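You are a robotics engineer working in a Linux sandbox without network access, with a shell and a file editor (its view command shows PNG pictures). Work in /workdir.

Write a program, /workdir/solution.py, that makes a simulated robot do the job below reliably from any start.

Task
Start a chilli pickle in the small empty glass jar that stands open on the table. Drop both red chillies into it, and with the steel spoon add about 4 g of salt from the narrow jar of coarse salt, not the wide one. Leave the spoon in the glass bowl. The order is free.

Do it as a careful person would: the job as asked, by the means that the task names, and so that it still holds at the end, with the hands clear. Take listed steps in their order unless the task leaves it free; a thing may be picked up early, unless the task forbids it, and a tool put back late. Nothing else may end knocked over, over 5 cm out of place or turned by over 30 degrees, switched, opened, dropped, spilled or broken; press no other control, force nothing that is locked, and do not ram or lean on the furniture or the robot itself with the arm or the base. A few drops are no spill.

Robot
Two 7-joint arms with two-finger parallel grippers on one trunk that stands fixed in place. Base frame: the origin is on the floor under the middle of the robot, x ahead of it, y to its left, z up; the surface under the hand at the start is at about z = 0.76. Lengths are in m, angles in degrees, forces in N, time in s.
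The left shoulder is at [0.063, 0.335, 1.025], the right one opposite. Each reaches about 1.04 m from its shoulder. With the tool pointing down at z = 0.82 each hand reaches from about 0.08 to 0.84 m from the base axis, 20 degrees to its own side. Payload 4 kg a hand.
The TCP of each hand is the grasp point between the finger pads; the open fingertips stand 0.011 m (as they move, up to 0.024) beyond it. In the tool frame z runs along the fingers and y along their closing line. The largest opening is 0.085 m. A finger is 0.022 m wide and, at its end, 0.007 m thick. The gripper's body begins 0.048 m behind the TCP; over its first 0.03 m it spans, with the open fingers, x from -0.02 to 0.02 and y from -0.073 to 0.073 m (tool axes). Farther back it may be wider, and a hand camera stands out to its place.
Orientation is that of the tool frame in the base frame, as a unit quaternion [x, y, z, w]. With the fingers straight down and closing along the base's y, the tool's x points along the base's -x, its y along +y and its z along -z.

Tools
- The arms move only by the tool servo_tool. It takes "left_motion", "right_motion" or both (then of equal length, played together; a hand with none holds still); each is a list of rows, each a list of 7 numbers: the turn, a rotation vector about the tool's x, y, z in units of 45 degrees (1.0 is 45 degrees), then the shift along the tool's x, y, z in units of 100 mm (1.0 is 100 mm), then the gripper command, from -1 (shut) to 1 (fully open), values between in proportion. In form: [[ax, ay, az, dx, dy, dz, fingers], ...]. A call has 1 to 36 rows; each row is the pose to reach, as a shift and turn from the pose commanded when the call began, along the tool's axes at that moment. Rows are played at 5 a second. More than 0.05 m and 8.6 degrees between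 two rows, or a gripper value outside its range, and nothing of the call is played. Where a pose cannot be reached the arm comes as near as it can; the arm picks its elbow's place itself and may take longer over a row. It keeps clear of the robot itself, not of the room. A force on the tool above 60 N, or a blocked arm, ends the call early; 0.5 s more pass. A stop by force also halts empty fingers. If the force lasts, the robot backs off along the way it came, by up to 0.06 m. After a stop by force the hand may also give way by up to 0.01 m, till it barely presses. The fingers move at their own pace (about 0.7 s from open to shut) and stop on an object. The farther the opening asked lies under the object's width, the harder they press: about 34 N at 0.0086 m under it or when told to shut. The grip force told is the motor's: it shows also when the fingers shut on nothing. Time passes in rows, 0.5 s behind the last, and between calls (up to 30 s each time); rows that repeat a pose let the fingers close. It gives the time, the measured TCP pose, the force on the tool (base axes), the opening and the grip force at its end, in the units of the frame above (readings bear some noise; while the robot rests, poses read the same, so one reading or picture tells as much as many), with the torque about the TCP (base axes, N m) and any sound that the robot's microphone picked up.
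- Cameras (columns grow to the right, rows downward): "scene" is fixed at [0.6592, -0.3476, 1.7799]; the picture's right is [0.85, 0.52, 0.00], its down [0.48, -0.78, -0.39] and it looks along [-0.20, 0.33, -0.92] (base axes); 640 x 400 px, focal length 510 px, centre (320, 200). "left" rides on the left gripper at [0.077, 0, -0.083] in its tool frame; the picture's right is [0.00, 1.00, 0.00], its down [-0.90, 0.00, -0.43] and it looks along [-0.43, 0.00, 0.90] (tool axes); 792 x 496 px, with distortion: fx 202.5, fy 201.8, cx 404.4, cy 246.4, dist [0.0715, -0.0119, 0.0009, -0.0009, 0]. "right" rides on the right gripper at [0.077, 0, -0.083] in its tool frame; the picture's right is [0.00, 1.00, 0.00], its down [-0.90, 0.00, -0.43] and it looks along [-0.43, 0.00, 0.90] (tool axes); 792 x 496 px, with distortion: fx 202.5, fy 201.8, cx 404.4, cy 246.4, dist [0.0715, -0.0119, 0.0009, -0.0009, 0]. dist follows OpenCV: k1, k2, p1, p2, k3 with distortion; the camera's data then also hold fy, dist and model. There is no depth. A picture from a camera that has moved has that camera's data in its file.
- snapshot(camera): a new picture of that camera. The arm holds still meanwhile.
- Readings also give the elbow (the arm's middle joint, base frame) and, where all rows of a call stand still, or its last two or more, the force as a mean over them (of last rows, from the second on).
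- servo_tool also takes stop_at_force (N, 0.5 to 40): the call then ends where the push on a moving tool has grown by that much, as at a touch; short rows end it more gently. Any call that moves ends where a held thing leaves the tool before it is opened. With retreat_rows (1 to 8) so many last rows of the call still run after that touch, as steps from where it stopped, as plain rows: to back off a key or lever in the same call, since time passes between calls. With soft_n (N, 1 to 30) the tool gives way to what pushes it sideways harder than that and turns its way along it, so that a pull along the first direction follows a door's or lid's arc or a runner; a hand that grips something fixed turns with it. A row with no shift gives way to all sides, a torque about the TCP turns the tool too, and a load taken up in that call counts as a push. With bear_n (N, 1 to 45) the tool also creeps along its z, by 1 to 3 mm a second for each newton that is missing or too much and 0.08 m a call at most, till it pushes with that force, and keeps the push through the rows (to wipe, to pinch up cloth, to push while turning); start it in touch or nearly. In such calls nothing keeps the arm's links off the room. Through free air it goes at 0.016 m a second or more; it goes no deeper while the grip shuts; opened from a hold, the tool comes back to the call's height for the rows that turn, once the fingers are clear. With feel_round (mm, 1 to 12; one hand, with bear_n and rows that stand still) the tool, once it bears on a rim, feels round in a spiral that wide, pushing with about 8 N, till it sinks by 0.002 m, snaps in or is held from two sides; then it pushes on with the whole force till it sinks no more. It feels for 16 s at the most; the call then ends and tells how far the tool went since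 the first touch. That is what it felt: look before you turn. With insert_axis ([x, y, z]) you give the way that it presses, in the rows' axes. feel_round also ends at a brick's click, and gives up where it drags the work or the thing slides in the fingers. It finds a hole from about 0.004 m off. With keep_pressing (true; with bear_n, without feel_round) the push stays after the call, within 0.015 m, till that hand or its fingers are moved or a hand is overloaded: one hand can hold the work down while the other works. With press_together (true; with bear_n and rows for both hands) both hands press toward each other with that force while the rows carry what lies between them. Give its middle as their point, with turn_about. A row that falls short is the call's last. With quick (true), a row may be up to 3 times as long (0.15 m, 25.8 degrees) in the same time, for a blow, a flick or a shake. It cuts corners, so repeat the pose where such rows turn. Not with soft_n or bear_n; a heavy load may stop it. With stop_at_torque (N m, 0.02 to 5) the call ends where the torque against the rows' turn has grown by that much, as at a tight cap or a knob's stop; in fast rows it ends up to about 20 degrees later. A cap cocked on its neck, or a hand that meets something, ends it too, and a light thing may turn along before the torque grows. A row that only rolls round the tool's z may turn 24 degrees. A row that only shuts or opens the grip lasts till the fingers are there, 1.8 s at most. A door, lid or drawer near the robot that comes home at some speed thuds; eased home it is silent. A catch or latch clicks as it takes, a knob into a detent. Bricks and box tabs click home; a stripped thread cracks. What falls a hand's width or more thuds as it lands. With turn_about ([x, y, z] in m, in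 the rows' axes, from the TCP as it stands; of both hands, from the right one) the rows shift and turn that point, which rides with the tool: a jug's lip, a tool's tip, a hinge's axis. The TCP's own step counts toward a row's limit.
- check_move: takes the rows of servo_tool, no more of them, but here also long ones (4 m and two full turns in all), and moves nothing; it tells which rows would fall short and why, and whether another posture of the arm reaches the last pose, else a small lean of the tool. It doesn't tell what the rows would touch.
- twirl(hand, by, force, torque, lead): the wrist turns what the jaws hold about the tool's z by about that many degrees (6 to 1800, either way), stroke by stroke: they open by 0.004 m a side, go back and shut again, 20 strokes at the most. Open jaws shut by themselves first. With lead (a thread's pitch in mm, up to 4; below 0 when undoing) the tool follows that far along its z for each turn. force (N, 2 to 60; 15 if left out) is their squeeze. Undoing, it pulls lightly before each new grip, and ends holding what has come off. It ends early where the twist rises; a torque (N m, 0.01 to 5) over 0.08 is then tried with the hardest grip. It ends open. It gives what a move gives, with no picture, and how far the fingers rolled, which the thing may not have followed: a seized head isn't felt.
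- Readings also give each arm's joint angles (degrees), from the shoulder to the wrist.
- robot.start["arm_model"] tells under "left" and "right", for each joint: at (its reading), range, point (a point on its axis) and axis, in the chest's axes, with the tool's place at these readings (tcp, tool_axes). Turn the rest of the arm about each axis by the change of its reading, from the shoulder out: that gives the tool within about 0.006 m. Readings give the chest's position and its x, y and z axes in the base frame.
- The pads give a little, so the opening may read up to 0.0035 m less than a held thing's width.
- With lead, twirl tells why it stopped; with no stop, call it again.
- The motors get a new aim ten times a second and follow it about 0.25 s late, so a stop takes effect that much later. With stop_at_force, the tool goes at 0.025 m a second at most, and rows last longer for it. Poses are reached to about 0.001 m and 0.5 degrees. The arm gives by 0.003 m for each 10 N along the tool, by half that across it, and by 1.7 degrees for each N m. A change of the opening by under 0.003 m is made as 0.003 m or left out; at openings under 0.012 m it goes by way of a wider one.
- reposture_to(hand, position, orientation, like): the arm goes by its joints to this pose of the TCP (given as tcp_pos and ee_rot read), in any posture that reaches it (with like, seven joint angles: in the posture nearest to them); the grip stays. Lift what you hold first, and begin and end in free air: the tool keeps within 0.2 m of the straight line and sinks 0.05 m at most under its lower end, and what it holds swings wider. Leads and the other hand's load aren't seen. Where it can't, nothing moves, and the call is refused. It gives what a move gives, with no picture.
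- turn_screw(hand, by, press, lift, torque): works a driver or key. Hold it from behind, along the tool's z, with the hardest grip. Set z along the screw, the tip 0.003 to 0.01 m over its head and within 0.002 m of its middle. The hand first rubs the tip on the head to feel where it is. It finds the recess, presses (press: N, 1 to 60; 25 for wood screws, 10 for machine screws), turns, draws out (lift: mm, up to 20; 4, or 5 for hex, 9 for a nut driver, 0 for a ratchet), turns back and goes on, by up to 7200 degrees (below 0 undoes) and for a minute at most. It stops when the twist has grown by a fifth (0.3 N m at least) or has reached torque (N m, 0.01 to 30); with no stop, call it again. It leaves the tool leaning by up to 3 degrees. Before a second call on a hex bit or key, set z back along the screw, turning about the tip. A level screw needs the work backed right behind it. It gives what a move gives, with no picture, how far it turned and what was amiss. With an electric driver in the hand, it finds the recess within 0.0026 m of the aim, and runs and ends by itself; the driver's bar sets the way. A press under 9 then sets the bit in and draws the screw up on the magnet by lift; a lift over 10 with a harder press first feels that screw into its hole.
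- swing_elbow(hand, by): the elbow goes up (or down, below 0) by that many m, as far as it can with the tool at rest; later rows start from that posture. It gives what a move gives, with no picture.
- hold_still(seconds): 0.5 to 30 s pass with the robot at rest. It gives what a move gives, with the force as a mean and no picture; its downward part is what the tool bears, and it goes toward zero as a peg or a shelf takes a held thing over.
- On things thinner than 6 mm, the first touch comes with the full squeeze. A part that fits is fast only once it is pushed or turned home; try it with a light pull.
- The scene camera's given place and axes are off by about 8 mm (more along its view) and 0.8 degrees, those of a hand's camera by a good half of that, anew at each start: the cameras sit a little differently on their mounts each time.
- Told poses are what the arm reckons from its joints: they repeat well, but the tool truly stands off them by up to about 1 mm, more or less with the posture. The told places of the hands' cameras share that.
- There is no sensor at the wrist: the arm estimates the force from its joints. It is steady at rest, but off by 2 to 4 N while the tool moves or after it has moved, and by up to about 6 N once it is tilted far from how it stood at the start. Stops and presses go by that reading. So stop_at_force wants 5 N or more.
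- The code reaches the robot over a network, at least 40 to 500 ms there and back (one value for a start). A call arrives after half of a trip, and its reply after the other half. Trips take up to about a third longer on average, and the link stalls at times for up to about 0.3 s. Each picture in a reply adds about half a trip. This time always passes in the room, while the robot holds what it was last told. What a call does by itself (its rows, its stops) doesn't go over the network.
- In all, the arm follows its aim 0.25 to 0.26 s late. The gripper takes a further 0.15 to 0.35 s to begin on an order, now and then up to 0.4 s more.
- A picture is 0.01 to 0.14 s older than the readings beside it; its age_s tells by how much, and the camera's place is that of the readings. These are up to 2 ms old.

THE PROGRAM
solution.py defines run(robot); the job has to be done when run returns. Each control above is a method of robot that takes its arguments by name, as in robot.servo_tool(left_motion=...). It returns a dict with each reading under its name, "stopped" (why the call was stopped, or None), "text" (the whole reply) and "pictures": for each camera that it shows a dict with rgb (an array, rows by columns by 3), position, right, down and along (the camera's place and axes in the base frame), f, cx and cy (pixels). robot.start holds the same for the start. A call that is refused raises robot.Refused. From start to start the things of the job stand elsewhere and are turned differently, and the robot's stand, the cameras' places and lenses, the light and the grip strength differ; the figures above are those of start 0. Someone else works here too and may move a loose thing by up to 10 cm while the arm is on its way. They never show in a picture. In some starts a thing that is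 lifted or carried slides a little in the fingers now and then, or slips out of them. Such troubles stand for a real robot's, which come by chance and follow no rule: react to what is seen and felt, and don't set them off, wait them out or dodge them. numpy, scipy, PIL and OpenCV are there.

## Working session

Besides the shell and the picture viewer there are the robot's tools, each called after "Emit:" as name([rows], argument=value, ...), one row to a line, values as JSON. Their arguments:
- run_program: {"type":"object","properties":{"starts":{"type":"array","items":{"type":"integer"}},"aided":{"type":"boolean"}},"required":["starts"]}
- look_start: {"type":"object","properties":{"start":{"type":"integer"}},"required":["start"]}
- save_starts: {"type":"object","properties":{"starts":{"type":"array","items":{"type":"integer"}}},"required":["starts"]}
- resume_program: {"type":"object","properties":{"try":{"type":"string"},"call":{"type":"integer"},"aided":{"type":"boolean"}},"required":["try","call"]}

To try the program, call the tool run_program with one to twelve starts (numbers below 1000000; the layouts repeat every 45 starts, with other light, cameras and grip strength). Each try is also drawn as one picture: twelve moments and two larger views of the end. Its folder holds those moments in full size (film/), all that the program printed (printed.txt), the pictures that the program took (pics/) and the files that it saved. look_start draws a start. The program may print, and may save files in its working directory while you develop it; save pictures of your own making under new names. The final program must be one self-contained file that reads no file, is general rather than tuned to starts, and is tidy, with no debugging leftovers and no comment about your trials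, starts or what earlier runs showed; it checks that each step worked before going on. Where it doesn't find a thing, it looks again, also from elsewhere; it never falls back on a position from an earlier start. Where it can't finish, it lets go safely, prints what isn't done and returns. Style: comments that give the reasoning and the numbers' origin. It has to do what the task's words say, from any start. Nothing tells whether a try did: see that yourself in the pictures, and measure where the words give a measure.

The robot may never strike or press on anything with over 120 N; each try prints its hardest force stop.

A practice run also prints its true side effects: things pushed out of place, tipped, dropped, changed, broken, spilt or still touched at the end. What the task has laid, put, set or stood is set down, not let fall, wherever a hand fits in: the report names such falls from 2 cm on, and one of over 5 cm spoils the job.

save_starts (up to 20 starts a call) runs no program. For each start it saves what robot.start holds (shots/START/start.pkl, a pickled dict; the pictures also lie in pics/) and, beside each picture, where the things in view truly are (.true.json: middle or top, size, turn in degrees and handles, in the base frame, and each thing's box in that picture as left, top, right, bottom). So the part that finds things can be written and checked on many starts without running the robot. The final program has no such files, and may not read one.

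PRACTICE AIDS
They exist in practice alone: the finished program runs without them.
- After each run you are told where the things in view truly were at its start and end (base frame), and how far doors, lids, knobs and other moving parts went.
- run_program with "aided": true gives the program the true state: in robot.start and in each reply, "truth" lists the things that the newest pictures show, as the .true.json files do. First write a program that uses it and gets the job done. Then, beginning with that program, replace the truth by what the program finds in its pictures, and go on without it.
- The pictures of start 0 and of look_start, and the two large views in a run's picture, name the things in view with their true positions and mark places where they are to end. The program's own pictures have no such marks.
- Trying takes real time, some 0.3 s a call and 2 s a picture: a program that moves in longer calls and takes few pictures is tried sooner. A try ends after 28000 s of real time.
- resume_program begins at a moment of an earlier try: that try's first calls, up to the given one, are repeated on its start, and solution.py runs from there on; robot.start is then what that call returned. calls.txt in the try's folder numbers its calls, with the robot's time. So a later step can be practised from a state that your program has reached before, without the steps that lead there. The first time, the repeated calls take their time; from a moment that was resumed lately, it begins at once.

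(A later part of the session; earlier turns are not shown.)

```bash
cd /workdir && ls -la . src dev runs && wc -l src/*.py dev/*.py
```

```text
.:
total 52
drwxr-xr-x  9 agent agent 4096 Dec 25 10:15 .
drwxr-xr-x 22 root  root  4096 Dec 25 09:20 ..
drwxr-xr-x  2 agent agent 4096 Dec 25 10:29 dev
drwxr-xr-x  2 agent agent 4096 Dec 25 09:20 pics
drwxr-xr-x  8 agent agent 4096 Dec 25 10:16 runs
drwxr-xr-x 32 agent agent 4096 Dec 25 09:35 shots
-rw-r--r--  1 agent agent 9098 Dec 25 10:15 solution.py
drwxr-xr-x  2 agent agent 4096 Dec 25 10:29 src
drwxr-xr-x  3 agent agent 4096 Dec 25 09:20 start0
drwxr-xr-x  2 agent agent 4096 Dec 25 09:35 view

dev:
total 56
drwxr-xr-x 2 agent agent 4096 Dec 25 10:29 .
drwxr-xr-x 9 agent agent 4096 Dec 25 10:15 ..
-rw-r--r-- 1 agent agent 5417 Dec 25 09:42 base.py
-rw-r--r-- 1 agent agent 1012 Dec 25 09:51 cam.py
-rw-r--r-- 1 agent agent  741 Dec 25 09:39 crop.py
-rw-r--r-- 1 agent agent 1358 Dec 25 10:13 devlib.py
-rw-r--r-- 1 agent agent 1616 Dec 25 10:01 exp1.py
-rw-r--r-- 1 agent agent 1678 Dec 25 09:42 kin.py
-rw-r--r-- 1 agent agent 2863 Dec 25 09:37 lib0.py
-rw-r--r-- 1 agent agent 1732 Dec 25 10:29 mock.py
-rw-r--r-- 1 agent agent  601 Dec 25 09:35 mont.py
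-rw-r--r-- 1 agent agent  379 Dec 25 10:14 mount2.pkl
-rw-r--r-- 1 agent agent  286 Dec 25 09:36 truth.py

runs:
total 32
drwxr-xr-x 8 agent agent 4096 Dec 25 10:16 .
drwxr-xr-x 9 agent agent 4096 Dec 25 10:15 ..
drwxr-xr-x 4 agent agent 4096 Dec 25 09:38 003_start0
drwxr-xr-x 4 agent agent 4096 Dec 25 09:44 004_start0
drwxr-xr-x 4 agent agent 4096 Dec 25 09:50 005_start2
drwxr-xr-x 4 agent agent 4096 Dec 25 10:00 006_start2
drwxr-xr-x 4 agent agent 4096 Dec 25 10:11 007_start2
drwxr-xr-x 4 agent agent 4096 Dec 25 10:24 008_start2

src:
total 36
drwxr-xr-x 2 agent agent  4096 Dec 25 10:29 .
drwxr-xr-x 9 agent agent  4096 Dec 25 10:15 ..
-rw-r--r-- 1 agent agent  2641 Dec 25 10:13 10_geometry.py
-rw-r--r-- 1 agent agent  8090 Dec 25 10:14 20_camera.py
-rw-r--r-- 1 agent agent 16281 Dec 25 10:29 30_arms.py
   95 src/10_geometry.py
  175 src/20_camera.py
  289 src/30_arms.py
   95 dev/base.py
   16 dev/cam.py
   12 dev/crop.py
   22 dev/devlib.py
   23 dev/exp1.py
   32 dev/kin.py
   49 dev/lib0.py
   24 dev/mock.py
   13 dev/mont.py
    7 dev/truth.py
  852 total
```

```bash
cd /workdir && cat src/10_geometry.py src/20_camera.py
```

```text
import itertools

import cv2
import numpy as np
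from scipy import ndimage
from scipy.optimize import least_squares, minimize
from scipy.spatial.transform import Rotation

UP = np.array([0.0, 0.0, 1.0])
HANDS = ("left", "right")
TABLE = 0.76


def unit(v):
    v = np.asarray(v, float)
    return v / np.linalg.norm(v)


def heading(azimuth, dip=0.0):
    """Unit vector at that azimuth, dip degrees below the level."""
    a, d = np.radians([azimuth, dip])
    return np.array([np.cos(a) * np.cos(d), np.sin(a) * np.cos(d), -np.sin(d)])


def azimuth_of(v):
    return float(np.degrees(np.arctan2(v[1], v[0])))


def dip_of(v):
    return float(np.degrees(np.arcsin(np.clip(-unit(v)[2], -1, 1))))


def wrap(degrees):
    return (degrees + 180.0) % 360.0 - 180.0


def turn(axis, degrees):
    return Rotation.from_rotvec(unit(axis) * np.radians(degrees)).as_matrix()


def axes(z, x):
    """Rotation whose third column is z and whose first is as near to x as can be."""
    z = unit(z)
    x = unit(np.asarray(x, float) - z * np.dot(x, z))
    return np.column_stack([x, np.cross(z, x), z])


def pose(position=(0, 0, 0), rotation=np.eye(3)):
    T = np.eye(4)
    T[:3, :3], T[:3, 3] = rotation, position
    return T


def inverse(T):
    return pose(-T[:3, :3].T @ T[:3, 3], T[:3, :3].T)


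def carry(T, points):
    return np.asarray(points, float) @ T[:3, :3].T + T[:3, 3]


def shifted(T, by):
    return pose(T[:3, 3] + by, T[:3, :3])


def swung(T, point, axis, degrees):
    """T turned about the line through point."""
    R = turn(axis, degrees)
    return pose(point + R @ (T[:3, 3] - point), R @ T[:3, :3])


def gap(A, B):
    """Distance (m) and angle (degrees) between two poses."""
    cos = (np.trace(A[:3, :3].T @ B[:3, :3]) - 1) / 2
    return np.linalg.norm(A[:3, 3] - B[:3, 3]), np.degrees(np.arccos(np.clip(cos, -1, 1)))


def line(A, B, step=0.04, swing=7.5):
    """Poses from A (left out) to B, no more than step and swing apart."""
    distance, angle = gap(A, B)
    n = max(1, int(np.ceil(max(distance / step, angle / swing))))
    spin = Rotation.from_matrix(A[:3, :3].T @ B[:3, :3]).as_rotvec()
    return [pose(A[:3, 3] + (B[:3, 3] - A[:3, 3]) * k / n,
                 A[:3, :3] @ Rotation.from_rotvec(spin * k / n).as_matrix()) for k in range(1, n + 1)]


def route(poses, step=0.04, swing=7.5):
    return [T for A, B in zip(poses, poses[1:]) for T in line(A, B, step, swing)]


def circle(centre, radius, normal=UP, n=72):
    R = axes(normal, [0.36, 0.8, 0.48])
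    t = np.arange(n) * 2 * np.pi / n
    return np.asarray(centre) + radius * (np.outer(np.cos(t), R[:, 0]) + np.outer(np.sin(t), R[:, 1]))


# ---------------------------------------------------------------- cameras

class Picture:
    """One picture with its camera. mount (shift and rotation vector, camera axes) is the
    correction to the told place; all pictures of a camera share the same array."""

    def __init__(self, data, mount, name):
        self.name, self.mount, self.rgb = name, mount, np.ascontiguousarray(data["rgb"])
        told = np.column_stack([data["right"], data["down"], data["along"]])
        self.told = pose(data["position"], Rotation.from_matrix(told).as_matrix())
        self.focal = np.array([data["f"], data.get("fy", data["f"])])
        self.centre = np.array([data["cx"], data["cy"]]) - 0.5
        self.dist = np.array(data.get("dist", np.zeros(5)), float)
        self.opening = 0.085

    def place(self, mount=None):
        m = self.mount if mount is None else mount
        return self.told @ pose(m[:3], Rotation.from_rotvec(m[3:]).as_matrix())

    @property
    def eye(self):
        return self.place()[:3, 3]

    def project(self, points):
        c = carry(inverse(self.place()), points)
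        x, y = np.moveaxis(c[..., :2] / np.maximum(c[..., 2:], 1e-4), -1, 0)
        r = np.minimum(x * x + y * y, 6.0)      # beyond the corners the polynomial folds back
        k1, k2, p1, p2 = self.dist[:4]
        g = 1 + k1 * r + k2 * r * r
        return np.stack([x * g + 2 * p1 * x * y + p2 * (r + 2 * x * x),
                         y * g + 2 * p2 * x * y + p1 * (r + 2 * y * y)], -1) * self.focal + self.centre

    def bearings(self, pixels):
        """Lines of sight in the camera's own axes."""
        seen = ((np.asarray(pixels, float) - self.centre) / self.focal).reshape(-1, 1, 2)
        flat = cv2.undistortPointsIter(seen, np.eye(3), self.dist, None, None, (1, 20, 0))[:, 0]
        return np.column_stack([flat, np.ones(len(flat))])

    def on_level(self, pixels, z):
        T = self.place()
        rays = self.bearings(pixels) @ T[:3, :3].T
        return T[:3, 3] + rays * ((z - T[2, 3]) / rays[:, 2])[:, None]

    def sample(self, image, points, border=0):
        uv = self.project(points).astype(np.float32)
        flat = uv.reshape(-1, uv.shape[-2], 2)
        out = cv2.remap(image, flat[..., 0], flat[..., 1], cv2.INTER_LINEAR, borderValue=border)
        return out.reshape(uv.shape[:-1] + image.shape[2:])

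    def free(self):
        """1 where the picture shows the room and not the camera's own gripper. The outline is
        that of the fingers and their links, drawn a little too large."""
        mask = np.ones(self.rgb.shape[:2], np.uint8)
        if self.name != "scene":
            k = self.opening / 0.085
            side = np.array([[0, 500], [0, 375 + 35 * (1 - k)], [-4 + 72 * k, 352], [-4 + 66 * k, 268],
                             [32 + 76 * k, 268], [70 + 70 * k, 312], [125 + 90 * k, 325 + 15 * k],
                             [400, 470], [400, 500]])
            side[:, 0] = np.maximum(side[:, 0], 0)
            for sign in (-1, 1):
                cv2.fillPoly(mask, [np.int32(side * [sign, 1] + [self.centre[0], 0])], 0)
        return mask

    def shows(self, points):
        return self.sample(self.free().astype(np.float32), points) > 0.99

    def grain(self, points):
        """Size of a pixel at these points, on a level surface (mean of both directions)."""
        rays = np.asarray(points) - self.eye
        distance = np.linalg.norm(rays, axis=-1)
        return distance / self.focal[0] / np.sqrt(np.maximum(-rays[..., 2] / distance, 0.05))


class Grid:
    """Level raster in the base frame: rows run along x, columns along y."""

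    def __init__(self, low, high, step):
        self.low, self.step = np.array(low[:2], float), step
        self.shape = tuple(int(round((b - a) / step)) + 1 for a, b in zip(low[:2], high[:2]))

    @classmethod
    def around(cls, centre, reach, step):
        return cls(np.array(centre[:2]) - reach, np.array(centre[:2]) + reach, step)

    def points(self, z):
        cells = np.moveaxis(np.indices(self.shape), 0, -1)
        return self.at(cells, z)

    def at(self, cells, z):
        xy = self.low + np.asarray(cells, float) * self.step
        return np.concatenate([xy, np.full(xy.shape[:-1] + (1,), z)], -1)

    def cell(self, points):
        return (np.asarray(points)[..., :2] - self.low) / self.step


def blur(image, sigma):
    return cv2.GaussianBlur(image, (0, 0), sigma)


def peak(score):
    """Place of the highest value, to a fraction of a cell."""
    i, j = np.unravel_index(np.argmax(score), score.shape)
    place = np.array([i, j], float)
    if 0 < i < score.shape[0] - 1 and 0 < j < score.shape[1] - 1:
        for k, (a, b, c) in enumerate((score[i - 1:i + 2, j], score[i, j - 1:j + 2])):
            place[k] += 0.5 * (a - c) / min(a - 2 * b + c, -1e-9)
    return place, float(score[i, j])


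def cloth_matches(a, b, reach):
    """Spots of the tablecloth seen in both pictures, as lines of sight in each. reach (cells)
    stays under half of the pattern's 4 cm repeat."""
    grid = Grid((0.15, -0.7), (1.25, 0.7), 0.002)
    points = grid.points(TABLE)
    grains = [p.grain(points) for p in (a, b)]
    usable = a.shows(points) & b.shows(points) & (np.maximum(*grains) < 0.0045)
    half = 13
    usable = cv2.erode(usable.astype(np.uint8), np.ones((2 * half + 7,) * 2, np.uint8), borderValue=0)
    usable[:half + reach + 1] = usable[-half - reach - 1:] = 0
    usable[:, :half + reach + 1] = usable[:, -half - reach - 1:] = 0
    if not usable.any():
        return None
    flat = [blur(p.sample(np.log(p.rgb[..., 1].astype(np.float32) + 12), points), 0.9) for p in (a, b)]
    flat = [f - blur(f, 6) for f in flat]
    corners = cv2.goodFeaturesToTrack(flat[0], 150, 0.02, 12, mask=usable, blockSize=13)
    found = []
    for j, i in [] if corners is None else corners[:, 0].astype(int):
        w = half + reach
        score = cv2.matchTemplate(flat[1][i - w:i + w + 1, j - w:j + w + 1],
                                  flat[0][i - half:i + half + 1, j - half:j + half + 1], cv2.TM_CCOEFF_NORMED)
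        place, best = peak(score)
        if best > 0.75 and np.abs(place - reach).max() < reach - 0.5:
            found.append([i, j, i + place[0] - reach, j + place[1] - reach, np.hypot(grains[0][i, j], grains[1][i, j])])
    if len(found) < 8:
        return None
    found = np.array(found)
    return (a, b, a.bearings(a.project(grid.at(found[:, :2], TABLE))),
            b.bearings(b.project(grid.at(found[:, 2:4], TABLE))), found[:, 4])


def calibrate(pictures, mounts):
    """Finds how each camera sits on its mount: with the right mounts, a spot of the cloth lies
    at the same place in all pictures. The priors are the told errors of the cameras. Returns the
    number of spots that agree."""
    names = sorted({p.name for p in pictures})
    spread = np.concatenate([np.array([0.003] * 3 + [0.005] * 3) * (2 if n == "scene" else 1) for n in names])

    def misfit(x, pairs):
        trial = dict(zip(names, (x * spread).reshape(-1, 6)))
        parts = [x]
        for a, b, seen_a, seen_b, size in pairs:
            spots = []
            for p, seen in ((a, seen_a), (b, seen_b)):
                T = p.place(trial[p.name])
                rays = seen @ T[:3, :3].T
                spots.append(T[:2, 3] + rays[:, :2] * ((TABLE - T[2, 3]) / rays[:, 2:]))
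            error = (spots[0] - spots[1]) / (0.3 * size[:, None] + 0.0003)
            parts.append((error / (1 + np.sum(error ** 2, 1, keepdims=True) / 4) ** 0.35).ravel())
        return np.concatenate(parts)

    x = np.concatenate([mounts[n] for n in names]) / spread
    agreeing = 0
    for reach in (10, 4):
        pairs = [m for a, b in itertools.combinations(pictures, 2) for m in [cloth_matches(a, b, reach)] if m]
        if not pairs:
            break
        fit = least_squares(misfit, x, args=(pairs,), max_nfev=25)
        x = fit.x
        for n, m in zip(names, (x * spread).reshape(-1, 6)):
            mounts[n][:] = m
        agreeing = int(np.sum(np.hypot(*fit.fun[len(x):].reshape(-1, 2).T) < 1.2))
    return agreeing
```

```bash
cd /workdir && cat src/30_arms.py
```

```text
# ---------------------------------------------------------------- the arms and what is in their way

class Arm:
    """Kinematics of one arm from the told model. Every method works on a batch of postures."""

    def __init__(self, start, hand):
        model, chest = start["arm_model"][hand], np.array(start["chest position"])
        self.zero, self.limits = np.radians(model["at"]), np.radians(model["range"])
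        self.points = np.array(model["point"]) + chest
        self.axes = np.array([unit(a) for a in model["axis"]])
        self.shoulder = self.points[1]
        self.tool = pose(np.array(model["tcp"]) + chest,
                         Rotation.from_matrix(np.array(model["tool_axes"]).T).as_matrix())
        self.twists = np.zeros((7, 4, 4))
        for twist, axis, point in zip(self.twists, self.axes, self.points):
            twist[:3, :3] = np.cross(axis, np.eye(3)).T
            twist[:3, 3] = -np.cross(axis, point)

    def forward(self, q):
        """Tool pose, and a point and the direction of each joint axis."""
        t = (q - self.zero)[..., None, None]
        links = np.eye(4) + np.sin(t) * self.twists + (1 - np.cos(t)) * (self.twists @ self.twists)
        for i in range(1, 7):
            links[..., i, :, :] = links[..., i - 1, :, :] @ links[..., i, :, :]
        R = links[..., :3, :3]
        return (links[..., 6, :, :] @ self.tool, (R @ self.points[..., None])[..., 0] + links[..., :3, 3],
                (R @ self.axes[..., None])[..., 0])

    def approach(self, q, goal, rounds, frozen=()):
        """Least joint motion toward the goals, which is also how the robot follows its rows.
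        Returns the postures and how far they fall short (m; a radian counts as 0.3 m)."""
        for k in range(rounds + 1):
            T, points, directions = self.forward(q)
            spin = Rotation.from_matrix(goal[:, :3, :3] @ T[:, :3, :3].transpose(0, 2, 1)).as_rotvec()
            error = np.hstack([goal[:, :3, 3] - T[:, :3, 3], 0.3 * spin])
            if k == rounds:
                return q, np.linalg.norm(error, axis=1)
            J = np.concatenate([np.cross(directions, T[:, None, :3, 3] - points), 0.3 * directions], 2)
            J[:, list(frozen)] = 0
            step = (J @ np.linalg.solve(J.transpose(0, 2, 1) @ J + 1e-4 * np.eye(6), error[..., None]))[..., 0]
            step *= np.minimum(1, 0.4 / (np.abs(step).max(1, keepdims=True) + 1e-9))
            q = np.clip(q + step, *self.limits.T)

    def follow(self, q, paths):
        """Postures and shortfalls along paths of tool poses; short paths wait at their end."""
        postures, shortfalls = [], []
        for k in range(max(map(len, paths))):
            q, short = self.approach(q, np.array([p[min(k, len(p) - 1)] for p in paths]), 3)
            postures.append(q)
            shortfalls.append(short)
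        return np.stack(postures, 1), np.stack(shortfalls, 1)

    def upright(self, goals):
        """For each goal the two postures with the elbow on top: wrist bent one way or the other."""
        goals = np.repeat(np.array(goals), 2, 0)
        upper, fore, hand = 0.421, 0.314, 0.31          # link lengths, from the told model
        wrist = goals[:, :3, 3] - hand * goals[:, :3, 2] - self.shoulder
        span = np.clip(np.linalg.norm(wrist, axis=1), 0.25, 0.73)
        q = np.zeros((len(goals), 7))
        q[:, 0] = -np.arctan2(wrist[:, 1], wrist[:, 0])
        q[:, 1] = (np.arctan2(np.hypot(wrist[:, 0], wrist[:, 1]), wrist[:, 2])
                   - np.arccos((upper ** 2 + span ** 2 - fore ** 2) / (2 * upper * span)))
        q[:, 3] = np.arccos((span ** 2 - upper ** 2 - fore ** 2) / (2 * upper * fore))
        # The three wrist joints are Euler angles about their axes as they stand at zero.
        T, _, directions = self.forward(q)
        z, y = directions[:, 4], directions[:, 5]
        y = y - z * np.sum(y * z, 1, keepdims=True)
        B = np.stack([np.cross(y, z), y, z], 2)
        rest = B.transpose(0, 2, 1) @ goals[:, :3, :3] @ T[:, :3, :3].transpose(0, 2, 1) @ B
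        side = np.tile([1.0, -1.0], len(goals) // 2)
        q[:, 4] = np.arctan2(side * rest[:, 1, 2], side * rest[:, 0, 2])
        q[:, 5] = side * np.arccos(np.clip(rest[:, 2, 2], -1, 1))
        q[:, 6] = np.arctan2(side * rest[:, 2, 1], -side * rest[:, 2, 0]) * np.sign(np.sum(z * directions[:, 6], 1))
        return self.approach(np.clip(q, *self.limits.T), goals, 6)[0]

    def strain(self, q):
        """Cost of a posture: joints near their ends, the arm nearly stretched, the elbow swung aside."""
        room = np.degrees(np.minimum(q - self.limits[:, 0], self.limits[:, 1] - q))
        stretched = np.maximum(0, 30 - np.degrees(q[..., 3])) / 20
        return np.sum((np.maximum(0, 14 - room) / 8) ** 2, -1) + stretched ** 2 + (q[..., 2] / 1.3) ** 2

    def balls(self, q, opening, load):
        """The arm, the hand and its load as balls (x, y, z, radius). The hand's are measured from
        side views: fingers, knuckles, body, the camera, the boxes beside and behind it."""
        half = opening / 2
        hand = [(0, s * y, z, r) for s in (-1, 1) for y, z, r in
                ((half + 0.004, 0.005, 0.011), (half + 0.012, -0.02, 0.014), (0.03 + 0.55 * half, -0.055, 0.02))]
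        hand += [(0, 0, -0.078, 0.028), (0, 0, -0.125, 0.039), (0, 0, -0.18, 0.038), (0, 0, -0.24, 0.041),
                 (0.082, 0, -0.097, 0.026), (-0.04, 0, -0.098, 0.022),
                 (0.065, 0.025, -0.152, 0.027), (0.065, -0.025, -0.152, 0.027)]
        hand = np.array(hand + list(load))
        T, points, _ = self.forward(q)
        centres = hand[:, :3] @ np.swapaxes(T[..., :3, :3], -1, -2) + T[..., None, :3, 3]
        shoulder, elbow, wrist = (points[..., i:i + 1, :] for i in (1, 3, 5))
        share = np.array([[0.25], [0.5], [0.75], [1.0]])
        centres = np.concatenate([centres, elbow + share * (wrist - elbow), shoulder + share * (elbow - shoulder)], -2)
        radii = np.concatenate([hand[:, 3], [0.05, 0.05, 0.05, 0.056, 0.055, 0.055, 0.055, 0.062]])
        return np.concatenate([centres, np.broadcast_to(radii[:, None], centres.shape[:-1] + (1,))], -1)


class Room:
    """What stands on the table: a height map of everything that hides the cloth, and the glass
    things, which hide nothing, as upright cylinders (x, y, radius, top)."""
    UNSEEN = TABLE + 0.125      # where the cloth was not seen, something as tall as the jars may stand

    def __init__(self):
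        self.grid = Grid((0.1, -0.8), (1.3, 0.8), 0.005)
        self.heights = np.full(self.grid.shape, self.UNSEEN)
        self.glass = {}

    def clear(self, centre, radius):
        self.heights[np.linalg.norm(self.grid.points(0)[..., :2] - centre[:2], axis=-1) < radius] = TABLE

    def height(self, points):
        cells = np.rint(self.grid.cell(points)).astype(int)
        return self.heights[tuple(np.clip(cells[..., k], 0, self.grid.shape[k] - 1) for k in (0, 1))]

    def crowding(self, balls, margin, skip=()):
        """How deep (m) the balls, grown by margin, reach into things, at the worst."""
        centres, radii = balls[..., :3], balls[..., 3] + margin
        worst = np.zeros(radii.shape)
        low = centres[..., 2] - radii < self.UNSEEN
        c, r = centres[low], radii[low]
        deep = np.zeros(len(r))
        underside = np.vstack([-UP, circle(-0.55 * UP, 0.83, n=8)])
        for direction in underside:
            points = c + r[:, None] * direction
            top = self.height(points)
            deep = np.maximum(deep, np.where(top > TABLE, top, TABLE - margin - 0.006) - points[:, 2])
        deep = np.minimum(deep, 0.012)          # the map is coarse and errs on the tall side
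        for name, (x, y, radius, top) in self.glass.items():
            if name not in skip:
                outside = np.hypot(c[:, 0] - x, c[:, 1] - y) - radius
                above = c[:, 2] - top
                away = np.where(np.maximum(outside, above) > 0,
                                np.hypot(np.maximum(outside, 0), np.maximum(above, 0)), np.maximum(outside, above))
                deep = np.maximum(deep, r - away)
        worst[low] = deep
        return worst


class GiveUp(Exception):
    """A step cannot be done; the text says why."""


class Hands:
    """The robot: its readings, its pictures, and moves that are checked against the model first."""

    def __init__(self, robot):
        self.robot, self.now = robot, robot.start
        self.arms = {h: Arm(robot.start, h) for h in HANDS}
        self.aim = {h: self.tool(h) for h in HANDS}
        self.grip = {h: 1.0 for h in HANDS}
        self.load = {h: [] for h in HANDS}
        self.mounts = {name: np.zeros(6) for name in HANDS + ("scene",)}
        self.room = Room()

    def tool(self, hand):
        return pose(self.now[hand + "_tcp_pos"], Rotation.from_quat(self.now[hand + "_ee_rot"]).as_matrix())

    def joints(self, hand):
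        return np.radians(self.now[hand + "_joint angles"])

    def opening(self, hand):
        return self.now[hand + "_gripper_width"]

    def picture(self, camera, reply=None):
        reply = reply or self.robot.snapshot(camera=camera)
        picture = Picture(reply["pictures"][camera], self.mounts[camera], camera)
        if camera in HANDS:
            picture.opening, picture.tool = self.opening(camera), self.tool(camera)
        return picture

    def play(self, hand, path, opening=None, **options):
        """Runs the tool through these poses. Returns whether it got to the last one."""
        if opening is not None:
            self.grip[hand] = float(np.clip(opening / 0.0425 - 1, -1, 1))
        for first in range(0, len(path), 36):
            part = path[first:first + 36]
            steps = [inverse(self.aim[hand]) @ T for T in part]
            rows = [[*map(float, Rotation.from_matrix(S[:3, :3]).as_rotvec() / (np.pi / 4)),
                     *map(float, S[:3, 3] / 0.1), self.grip[hand]] for S in steps]
            self.now = self.robot.servo_tool(**{hand + "_motion": rows}, **options)
            distance, angle = gap(part[-1], self.tool(hand))
            # Rows count from the commanded pose, which becomes the measured one after a stop.
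            reached = not self.now["stopped"] and distance < 0.005 and angle < 2.5
            self.aim[hand] = part[-1] if reached else self.tool(hand)
            if not reached:
                return False
        return True

    def move(self, hand, *poses, step=0.04, swing=7.5, **options):
        return self.play(hand, route([self.aim[hand], *poses], step, swing), **options)

    def fingers(self, hand, opening):
        """A row that only works the fingers lasts till they are there."""
        self.play(hand, [self.aim[hand]], opening)
        return self.opening(hand)

    def costs(self, hand, postures, shortfalls, opening, skip):
        """One number for each way through these postures; over 100 it must not be taken."""
        arm, other = self.arms[hand], HANDS[1 - HANDS.index(hand)]
        balls = arm.balls(postures, opening, self.load[hand])
        fixed = self.arms[other].balls(self.joints(other), self.opening(other), self.load[other])
        # The arms' own posts and the mast between them, as seen in the scene picture.
        posts = [(x, y, z, 0.05) for x, y in ((0.06, 0.33), (0.06, -0.33), (-0.02, 0)) for z in (0.8, 0.88, 0.96)]
        fixed = np.vstack([fixed, posts, [(-0.02, 0, z, 0.04) for z in np.arange(1.04, 1.6, 0.08)]])
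        moving = balls[..., :-4, :]
        flat = moving.reshape(-1, 4)
        apart = np.sqrt(np.maximum(np.sum(flat[:, :3] ** 2, 1)[:, None] + np.sum(fixed[:, :3] ** 2, 1)
                                   - 2 * flat[:, :3] @ fixed[:, :3].T, 0)) - flat[:, 3:] - fixed[:, 3]
        apart = apart.min(1).reshape(len(postures), -1).min(1)
        deep = self.room.crowding(balls, 0.012, skip).max(1)
        jerk = np.degrees(np.abs(np.diff(postures, axis=1, prepend=postures[:, :1]))).max((1, 2))
        return (arm.strain(postures).max(1) + arm.strain(postures[:, -1]) + 1000 * (shortfalls.max(1) > 0.003)
                + np.sum((deep / 0.003) ** 2, 1) + 200 * (deep.max(1) > 0.0121)
                + (np.maximum(0, 0.02 - apart) / 0.003) ** 2 + (np.maximum(0, jerk - 18) / 10) ** 2)

    def rank(self, hand, options, opening=None, skip=()):
        """options are (penalty, key poses). Tries each from the elbow-up postures at its first pose;
        returns (cost, index, posture) of those that can be done, best first."""
        arm = self.arms[hand]
        starts = arm.upright([keys[0] for _, keys in options])
        paths = [[keys[0]] + route(keys, 0.04, 12) for _, keys in options for _ in range(2)]
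        cost = self.costs(hand, *arm.follow(starts, paths), opening or self.opening(hand), skip)
        total = cost + np.repeat([penalty for penalty, _ in options], 2)
        return [(total[k], k // 2, starts[k]) for k in np.argsort(total) if cost[k] < 100]

    def reach(self, hand, options, opening=None, skip=(), steady=False, step=0.045, swing=8.0):
        """Brings the tool to the first pose of the best option and returns that option's index.
        Ways there are straight or by the joints, and arched more or less; steady allows only
        straight ones, which keep a load level."""
        arm, here, q = self.arms[hand], self.aim[hand], self.joints(hand)
        width = opening or self.opening(hand)
        ranked = self.rank(hand, options, opening, skip)[:8]
        if not ranked:
            raise GiveUp("the %s hand has no clear way to the place" % hand)
        ways = []
        for _, index, goal in ranked:
            first = options[index][1][0]
            shapes = [line(here, first, 0.02, 4)]
            if not steady:
                shapes.append(list(arm.forward(np.linspace(q, goal, 40)[1:-1])[0]) + [first])
            for shape, arch in itertools.product(shapes, (0, 0.06, 0.13)):
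                rise = arch * np.minimum(1, 5 * np.minimum(s := np.linspace(0, 1, len(shape) + 1)[1:], 1 - s))
                way = thin([here] + [shifted(T, UP * z) for T, z in zip(shape, rise)], step, swing)
                ways.append((index, way))
        postures, shortfalls = arm.follow(np.tile(q, (len(ways), 1)),
                                          [way + route(options[i][1], 0.04, 12) for i, way in ways])
        cost = self.costs(hand, postures, shortfalls, width, skip)
        total = cost + [options[i][0] + 0.03 * len(way) for i, way in ways] + 1000 * (cost >= 100)
        best = int(np.argmin(total))
        if steady or total[best] < ranked[0][0] + 6:
            if cost[best] >= 100 or not self.play(hand, ways[best][1], opening):
                raise GiveUp("the %s hand did not get through" % hand)
            return ways[best][0]
        self.change_posture(hand, options[ranked[0][1]][1][0], ranked[0][2], opening)
        return ranked[0][1]

    def change_posture(self, hand, target, goal, opening):
        """Goes by the joints, high above everything, where following the tool ends in a bad posture."""
        arm = self.arms[hand]
        lift = UP * max(0, 1.05 - self.aim[hand][2, 3])
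        if lift[2] > 0.01:
            self.move(hand, shifted(self.aim[hand], lift))
        high = shifted(target, UP * max(0, 1.05 - target[2, 3]))
        like = arm.follow(goal[None], [line(target, high)])[0][0, -1]
        try:
            self.now = self.robot.reposture_to(
                hand=hand, position=high[:3, 3].tolist(), like=np.degrees(like).tolist(),
                orientation=Rotation.from_matrix(high[:3, :3]).as_quat().tolist())
        except self.robot.Refused as refusal:
            raise GiveUp("the %s arm cannot change its posture (%s)" % (hand, refusal))
        self.aim[hand] = self.tool(hand)
        if not self.move(hand, target, opening=opening):
            raise GiveUp("the %s hand did not get through" % hand)


def thin(poses, step, swing):
    """As few rows as step and swing allow along these poses (the first is left out)."""
    fine = route(poses, step / 4, swing / 4)
    rows, last = [], poses[0]
    for T, following in zip(fine, fine[1:]):
        distance, angle = gap(last, following)
        if distance > step or angle > swing:
            rows.append(last := T)
    return rows + [poses[-1]]
```

```bash
cd /workdir && cat dev/devlib.py dev/mock.py dev/truth.py dev/crop.py; cat solution.py | tail -80
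```

```text
import glob,json,os,sys,time,pickle
def loadsrc(upto='99'):
    src=''.join(open(f).read() for f in sorted(glob.glob('/workdir/src/*.py')) if os.path.basename(f)[:2]<=upto)
    open('/tmp/_all.py','w').write(src)
    return compile(src,'/tmp/_all.py','exec')
exec(loadsrc())
def new_mounts(): return {n:np.zeros(6) for n in('left','right','scene')}
def loadpic(f,mounts,opening=0.085):
    d=json.load(open(f[:-4]+'.json')); d['rgb']=cv2.imread(f)[:,:,::-1].copy(); n=f[:-4].split('_')[-1]
    p=Picture(d,mounts[n],n); p.opening=opening; p.file=f; return p
def draw(im,p,pts,col=(0,255,0),sc=1,off=(0,0)):
    for u,v in (p.project(pts)-off+0.5)*sc-0.5:
        if abs(u)<1e4 and abs(v)<1e4: cv2.circle(im,(int(round(u)),int(round(v))),1,col,-1)
def zoom(p,box,sc): 
    x0,y0,x1,y1=box; return cv2.resize(p.rgb[y0:y1,x0:x1],None,fx=sc,fy=sc,interpolation=cv2.INTER_CUBIC)
def tile(ims,cols):
    ims=[np.dstack([i]*3) if i.ndim==2 else i for i in ims]
    H=max(i.shape[0] for i in ims); W=max(i.shape[1] for i in ims)
    ims=[cv2.copyMakeBorder(np.ascontiguousarray(i),0,H-i.shape[0],0,W-i.shape[1],0) for i in ims]
    while len(ims)%cols: ims.append(np.zeros_like(ims[0]))
    return np.vstack([np.hstack(ims[i:i+cols]) for i in range(0,len(ims),cols)])
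def save(im,f='/workdir/view/a.png'): cv2.imwrite(f,np.clip(im,0,255).astype(np.uint8)[:,:,::-1])
class MockRobot:
    class Refused(Exception): pass
    def __init__(s,n):
        s.start=pickle.load(open(f'/workdir/shots/{n}/start.pkl','rb')); s.now=dict(s.start); s.t=0
        s.arms={h:Arm(s.start,h) for h in HANDS}; s.q={h:np.radians(s.start[h+'_joint angles']) for h in HANDS}
        s.cmd={h:s.arms[h].forward(s.q[h])[0] for h in HANDS}; s.log=[]; s.block={h:0 for h in HANDS}; s.reposes=0
    def read(s):
        for h in HANDS:
            T=s.arms[h].forward(s.q[h])[0]; s.now[h+'_tcp_pos']=T[:3,3]; s.now[h+'_ee_rot']=Rotation.from_matrix(T[:3,:3]).as_quat(); s.now[h+'_joint angles']=np.degrees(s.q[h])
        s.now['time_s']=s.t; return dict(s.now)
    def servo_tool(s,**k):
        for h in HANDS:
            if h+'_motion' in k:
                rows=k[h+'_motion']; assert 1<=len(rows)<=36
                P=[s.cmd[h]@pose(np.array(r[3:6])*.1,Rotation.from_rotvec(np.array(r[:3])*np.pi/4).as_matrix()) for r in rows]
                for A,B in zip([s.cmd[h]]+P,P):
                    d,a=gap(A,B); assert d<=0.05 and a<=8.6,(d,a)
                qs,e=s.arms[h].follow(s.q[h][None],[route([s.cmd[h]]+P,0.02,4)]); s.q[h]=qs[0,-1]; s.cmd[h]=P[-1]
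                if e.max()>0.003: print('   MOCK short',h,e.max(),np.degrees(s.q[h]).round()); s.cmd[h]=s.arms[h].forward(s.q[h])[0]
                s.now[h+'_gripper_width']=max(s.block[h],(rows[-1][6]+1)*0.0425); s.t+=len(rows)*.2+.9
        return s.read()
    def reposture_to(s,hand,position,orientation,like):
        T=pose(position,Rotation.from_quat(orientation).as_matrix()); q=s.arms[hand].approach(np.radians(like)[None],T[None],10)[0][0]
        s.t+=1+np.degrees(abs(q-s.q[hand]).max())/20; s.q[hand]=q; s.cmd[hand]=T; s.reposes+=1; return s.read()
import json
def truth(s):
    th={}
    for c in ['scene','left','right']:
        for t in json.load(open(f'/workdir/shots/{s}/pics/000_{c}.true.json'))['things']:
            th.setdefault((t['name'],tuple(t['centre'])),t).setdefault('cams',[]).append(c)
    return list(th.values())
import sys,cv2,numpy as np
# usage: crop.py out scale cols  file:x0,y0,x1,y1 ...
out=sys.argv[1]; sc=float(sys.argv[2]); cols=int(sys.argv[3]); ims=[]
for a in sys.argv[4:]:
    f,*b=a.split(':'); im=cv2.imread(f)
    if b: x0,y0,x1,y1=map(int,b[0].split(',')); im=im[y0:y1,x0:x1]
    im=cv2.resize(im,None,fx=sc,fy=sc,interpolation=cv2.INTER_CUBIC if sc>1 else cv2.INTER_AREA)
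    cv2.putText(im,f.split('/')[-1][:-4],(3,14),0,0.5,(0,255,255),1); ims.append(im)
H=max(i.shape[0] for i in ims); W=max(i.shape[1] for i in ims)
ims=[cv2.copyMakeBorder(i,0,H-i.shape[0],0,W-i.shape[1],0) for i in ims]
while len(ims)%cols: ims.append(np.zeros_like(ims[0]))
cv2.imwrite(out,np.vstack([np.hstack(ims[i:i+cols]) for i in range(0,len(ims),cols)]))
                if centre and k<=it//2:
                    u=(q-(lo+hi)/2)/((hi-lo)/2); dq+=(np.eye(7)-Ji@J)@(-centre*u**3)
                stuck=((q<=lo)&(dq<0))|((q>=hi)&(dq>0))
                if not stuck.any(): break
                J[:,stuck]=0
            q=np.clip(q+dq*min(1,0.3/max(1e-9,abs(dq).max())),lo,hi)
        return q,np.linalg.norm(e)
def jump(b,h,p,R,like=None):
    arm=Arm(b.r.start if 'arm_model' in b.r.start else pickle.load(open('/workdir/shots/0/start.pkl','rb')),h)
    q=np.radians(b.last[h+'_joint angles']); best=None
    for d in (0,np.pi,-np.pi):
        q0=q.copy(); q0[6]=np.clip(q0[6]+d,-2.9,2.9)
        q1,e=arm.ik(p,R,q0,it=100,centre=0.3)
        c=e*1000+abs(q1-q).sum()
        if best is None or c<best[0]: best=(c,q1,e)
    print('jump',h,np.round(p,3),np.degrees(best[1]).round(),round(best[2],4))
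    try:
        b.last=b.r.reposture_to(hand=h,position=[*map(float,p)],orientation=[*map(float,Rot.from_matrix(R).as_quat())],like=[*map(float,np.degrees(best[1]))])
    except b.r.Refused as ex:
        print('refused',ex); return False
    b.cmd[h]=(np.array(p),R); print('   got',b.last['time_s'],b.last[h+'_joint angles'],np.round(b.pose(h)[0]-p,4),b.last['stopped']); return True
def polar(az,pitch):
    az,pitch=np.radians([az,pitch]); return np.array([np.cos(az)*np.cos(pitch),np.sin(az)*np.cos(pitch),-np.sin(pitch)])
NAT={'left':[15,40,0,80,0,50,-30],'right':[-15,40,0,80,0,50,-30]}
def jump2(b,h,p,R):
    arm=Arm(pickle.load(open('/workdir/shots/0/start.pkl','rb')),h); best=None
    for j7 in (-120,-40,40,120):
        q=np.radians(NAT[h]); q[6]=np.radians(j7)
        q1,e=arm.ik(p,R,q,it=100,centre=0.3)
        c=e*1000+abs(q1[6])*0.2+abs(q1[2])+abs(q1[4])*.3
        if best is None or c<best[0]: best=(c,q1,e)
    print('jump',h,np.round(p,3),np.degrees(best[1]).round(),round(best[2],4))
    b.last=b.r.reposture_to(hand=h,position=[*map(float,p)],orientation=[*map(float,Rot.from_matrix(R).as_quat())],like=[*map(float,np.degrees(best[1]))])
    b.cmd[h]=(np.array(p),R); print('   got',b.last['time_s'],b.last[h+'_joint angles'],np.round(b.pose(h)[0]-p,4),b.last['stopped'])
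def tr(b,c,*names):
    r=b.snap(c); T={t['name']:t for t in r['truth']}
    for n in names: print(n,T.get(n))
    return T
def st(b,h,tag=''): print(tag,b.last['time_s'],h,b.last[h+'_tcp_pos'],b.last[h+'_joint angles'],b.last[h+'_gripper_width'],b.last[h+'_finger_force'],b.last[h+'_contact_force'])
def rel(b,h,name,c=None):
    T={t['name']:t for t in b.snap(c or h)['truth']}; t=T.get(name)
    if t is None: print('not seen',name); return
    p,R=b.pose(h); print(name,'in hand',np.round(R.T@(np.array(t['centre'])-p)*1000,1),'tilt',t['tilt'],'yaw',t['yaw'],'toolpitch',round(np.degrees(np.arcsin(-R[2,2])),1),'t',b.last['time_s'],b.last[h+'_gripper_width'],b.last[h+'_contact_force'])
    return t
def T4(p,R):
    T=np.eye(4); T[:3,:3]=R; T[:3,3]=p; return T
def pr(T): return T[:3,3].copy(),T[:3,:3].copy()
def run(robot):
    b=Bot(robot); b.grip={'left':-1,'right':-1}
    def jar_in_hand():
        t=rel(b,'left','salt jar'); p,R=b.pose('left'); c=R.T@(np.array(t['centre'])-p)
        # pivot about the closing axis from the reported tilt
        best=min((abs(np.degrees(np.arccos((R@np.array([np.cos(q),0,-np.sin(q)]))[2]))-t['tilt'])+abs(np.degrees(q)-26)*0.05,q) for q in np.radians(np.arange(20,34,0.5)))
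        q=best[1]; a=np.array([np.cos(q),0,-np.sin(q)]); print('pivot',np.degrees(q))
        return T4(c+a*0.0613,frame(a,[0,0,1]))
    G=jar_in_hand()
    M=np.array([0.62,0.08,0.99]); m=polar(-90,0); e=polar(0,0)
    def J(tilt): 
        t=np.radians(tilt); return T4(M,frame(m*np.sin(t)+UP*np.cos(t),e))
    def L(tilt): return pr(J(tilt)@np.linalg.inv(G))
    tip=np.array([-0.0035,0,0.169])
    def S(tilt,d,w,beta,roll=0):
        a=J(tilt)[:3,2]; low=-unit(UP-a*(a@UP)); be=np.radians(beta)
        R=frame(-a*np.cos(be)+low*np.sin(be),UP)@rot([0,0,1],roll)
        return M-a*d+low*w-R@tip,R
    b.go('right',*S(75,-0.06,0,0))
    b.go('left',*L(0)); b.go('left',*L(75),turn=5); st(b,'left'); st(b,'right')
    t=rel(b,'left','salt jar'); p,R=b.pose('left'); G[:3,3]=R.T@(np.array(t['centre'])-p)+G[:3,2]*0.0613
    b.go('left',*L(75))
    def seq(tilt,keys,step=0.008):
        path=[b.cmd['right']]
        for k in keys: path+=b.line(path[-1],S(tilt,*k),step=step,turn=3 if step<0.01 else 8)
        b.play({'right':path[1:]}); st(b,'right')
    for depth,beta in[(0.080,15),(0.074,15),(0.084,18)]:
        seq(75,[(0.0,0.0,5),(0.045,0.016,beta),(0.058,0.0295,beta)]); b.snap('left')
        seq(75,[(depth,0.0295,beta)],0.004); b.snap('left')
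        seq(75,[(depth-0.002,0.012,0),(0.07,-0.004,-10)],0.004); b.snap('left')
        seq(75,[(0.025,0.003,-10)]); b.snap('left'); b.snap('right')
        seq(75,[(0.06,0,0),(0.06,0,0,130),(0.06,0,0,130),(0.06,0,0,0),(0.0,0,0)],0.02)
    rel(b,'left','salt jar'); rel(b,'right','spoon')
```

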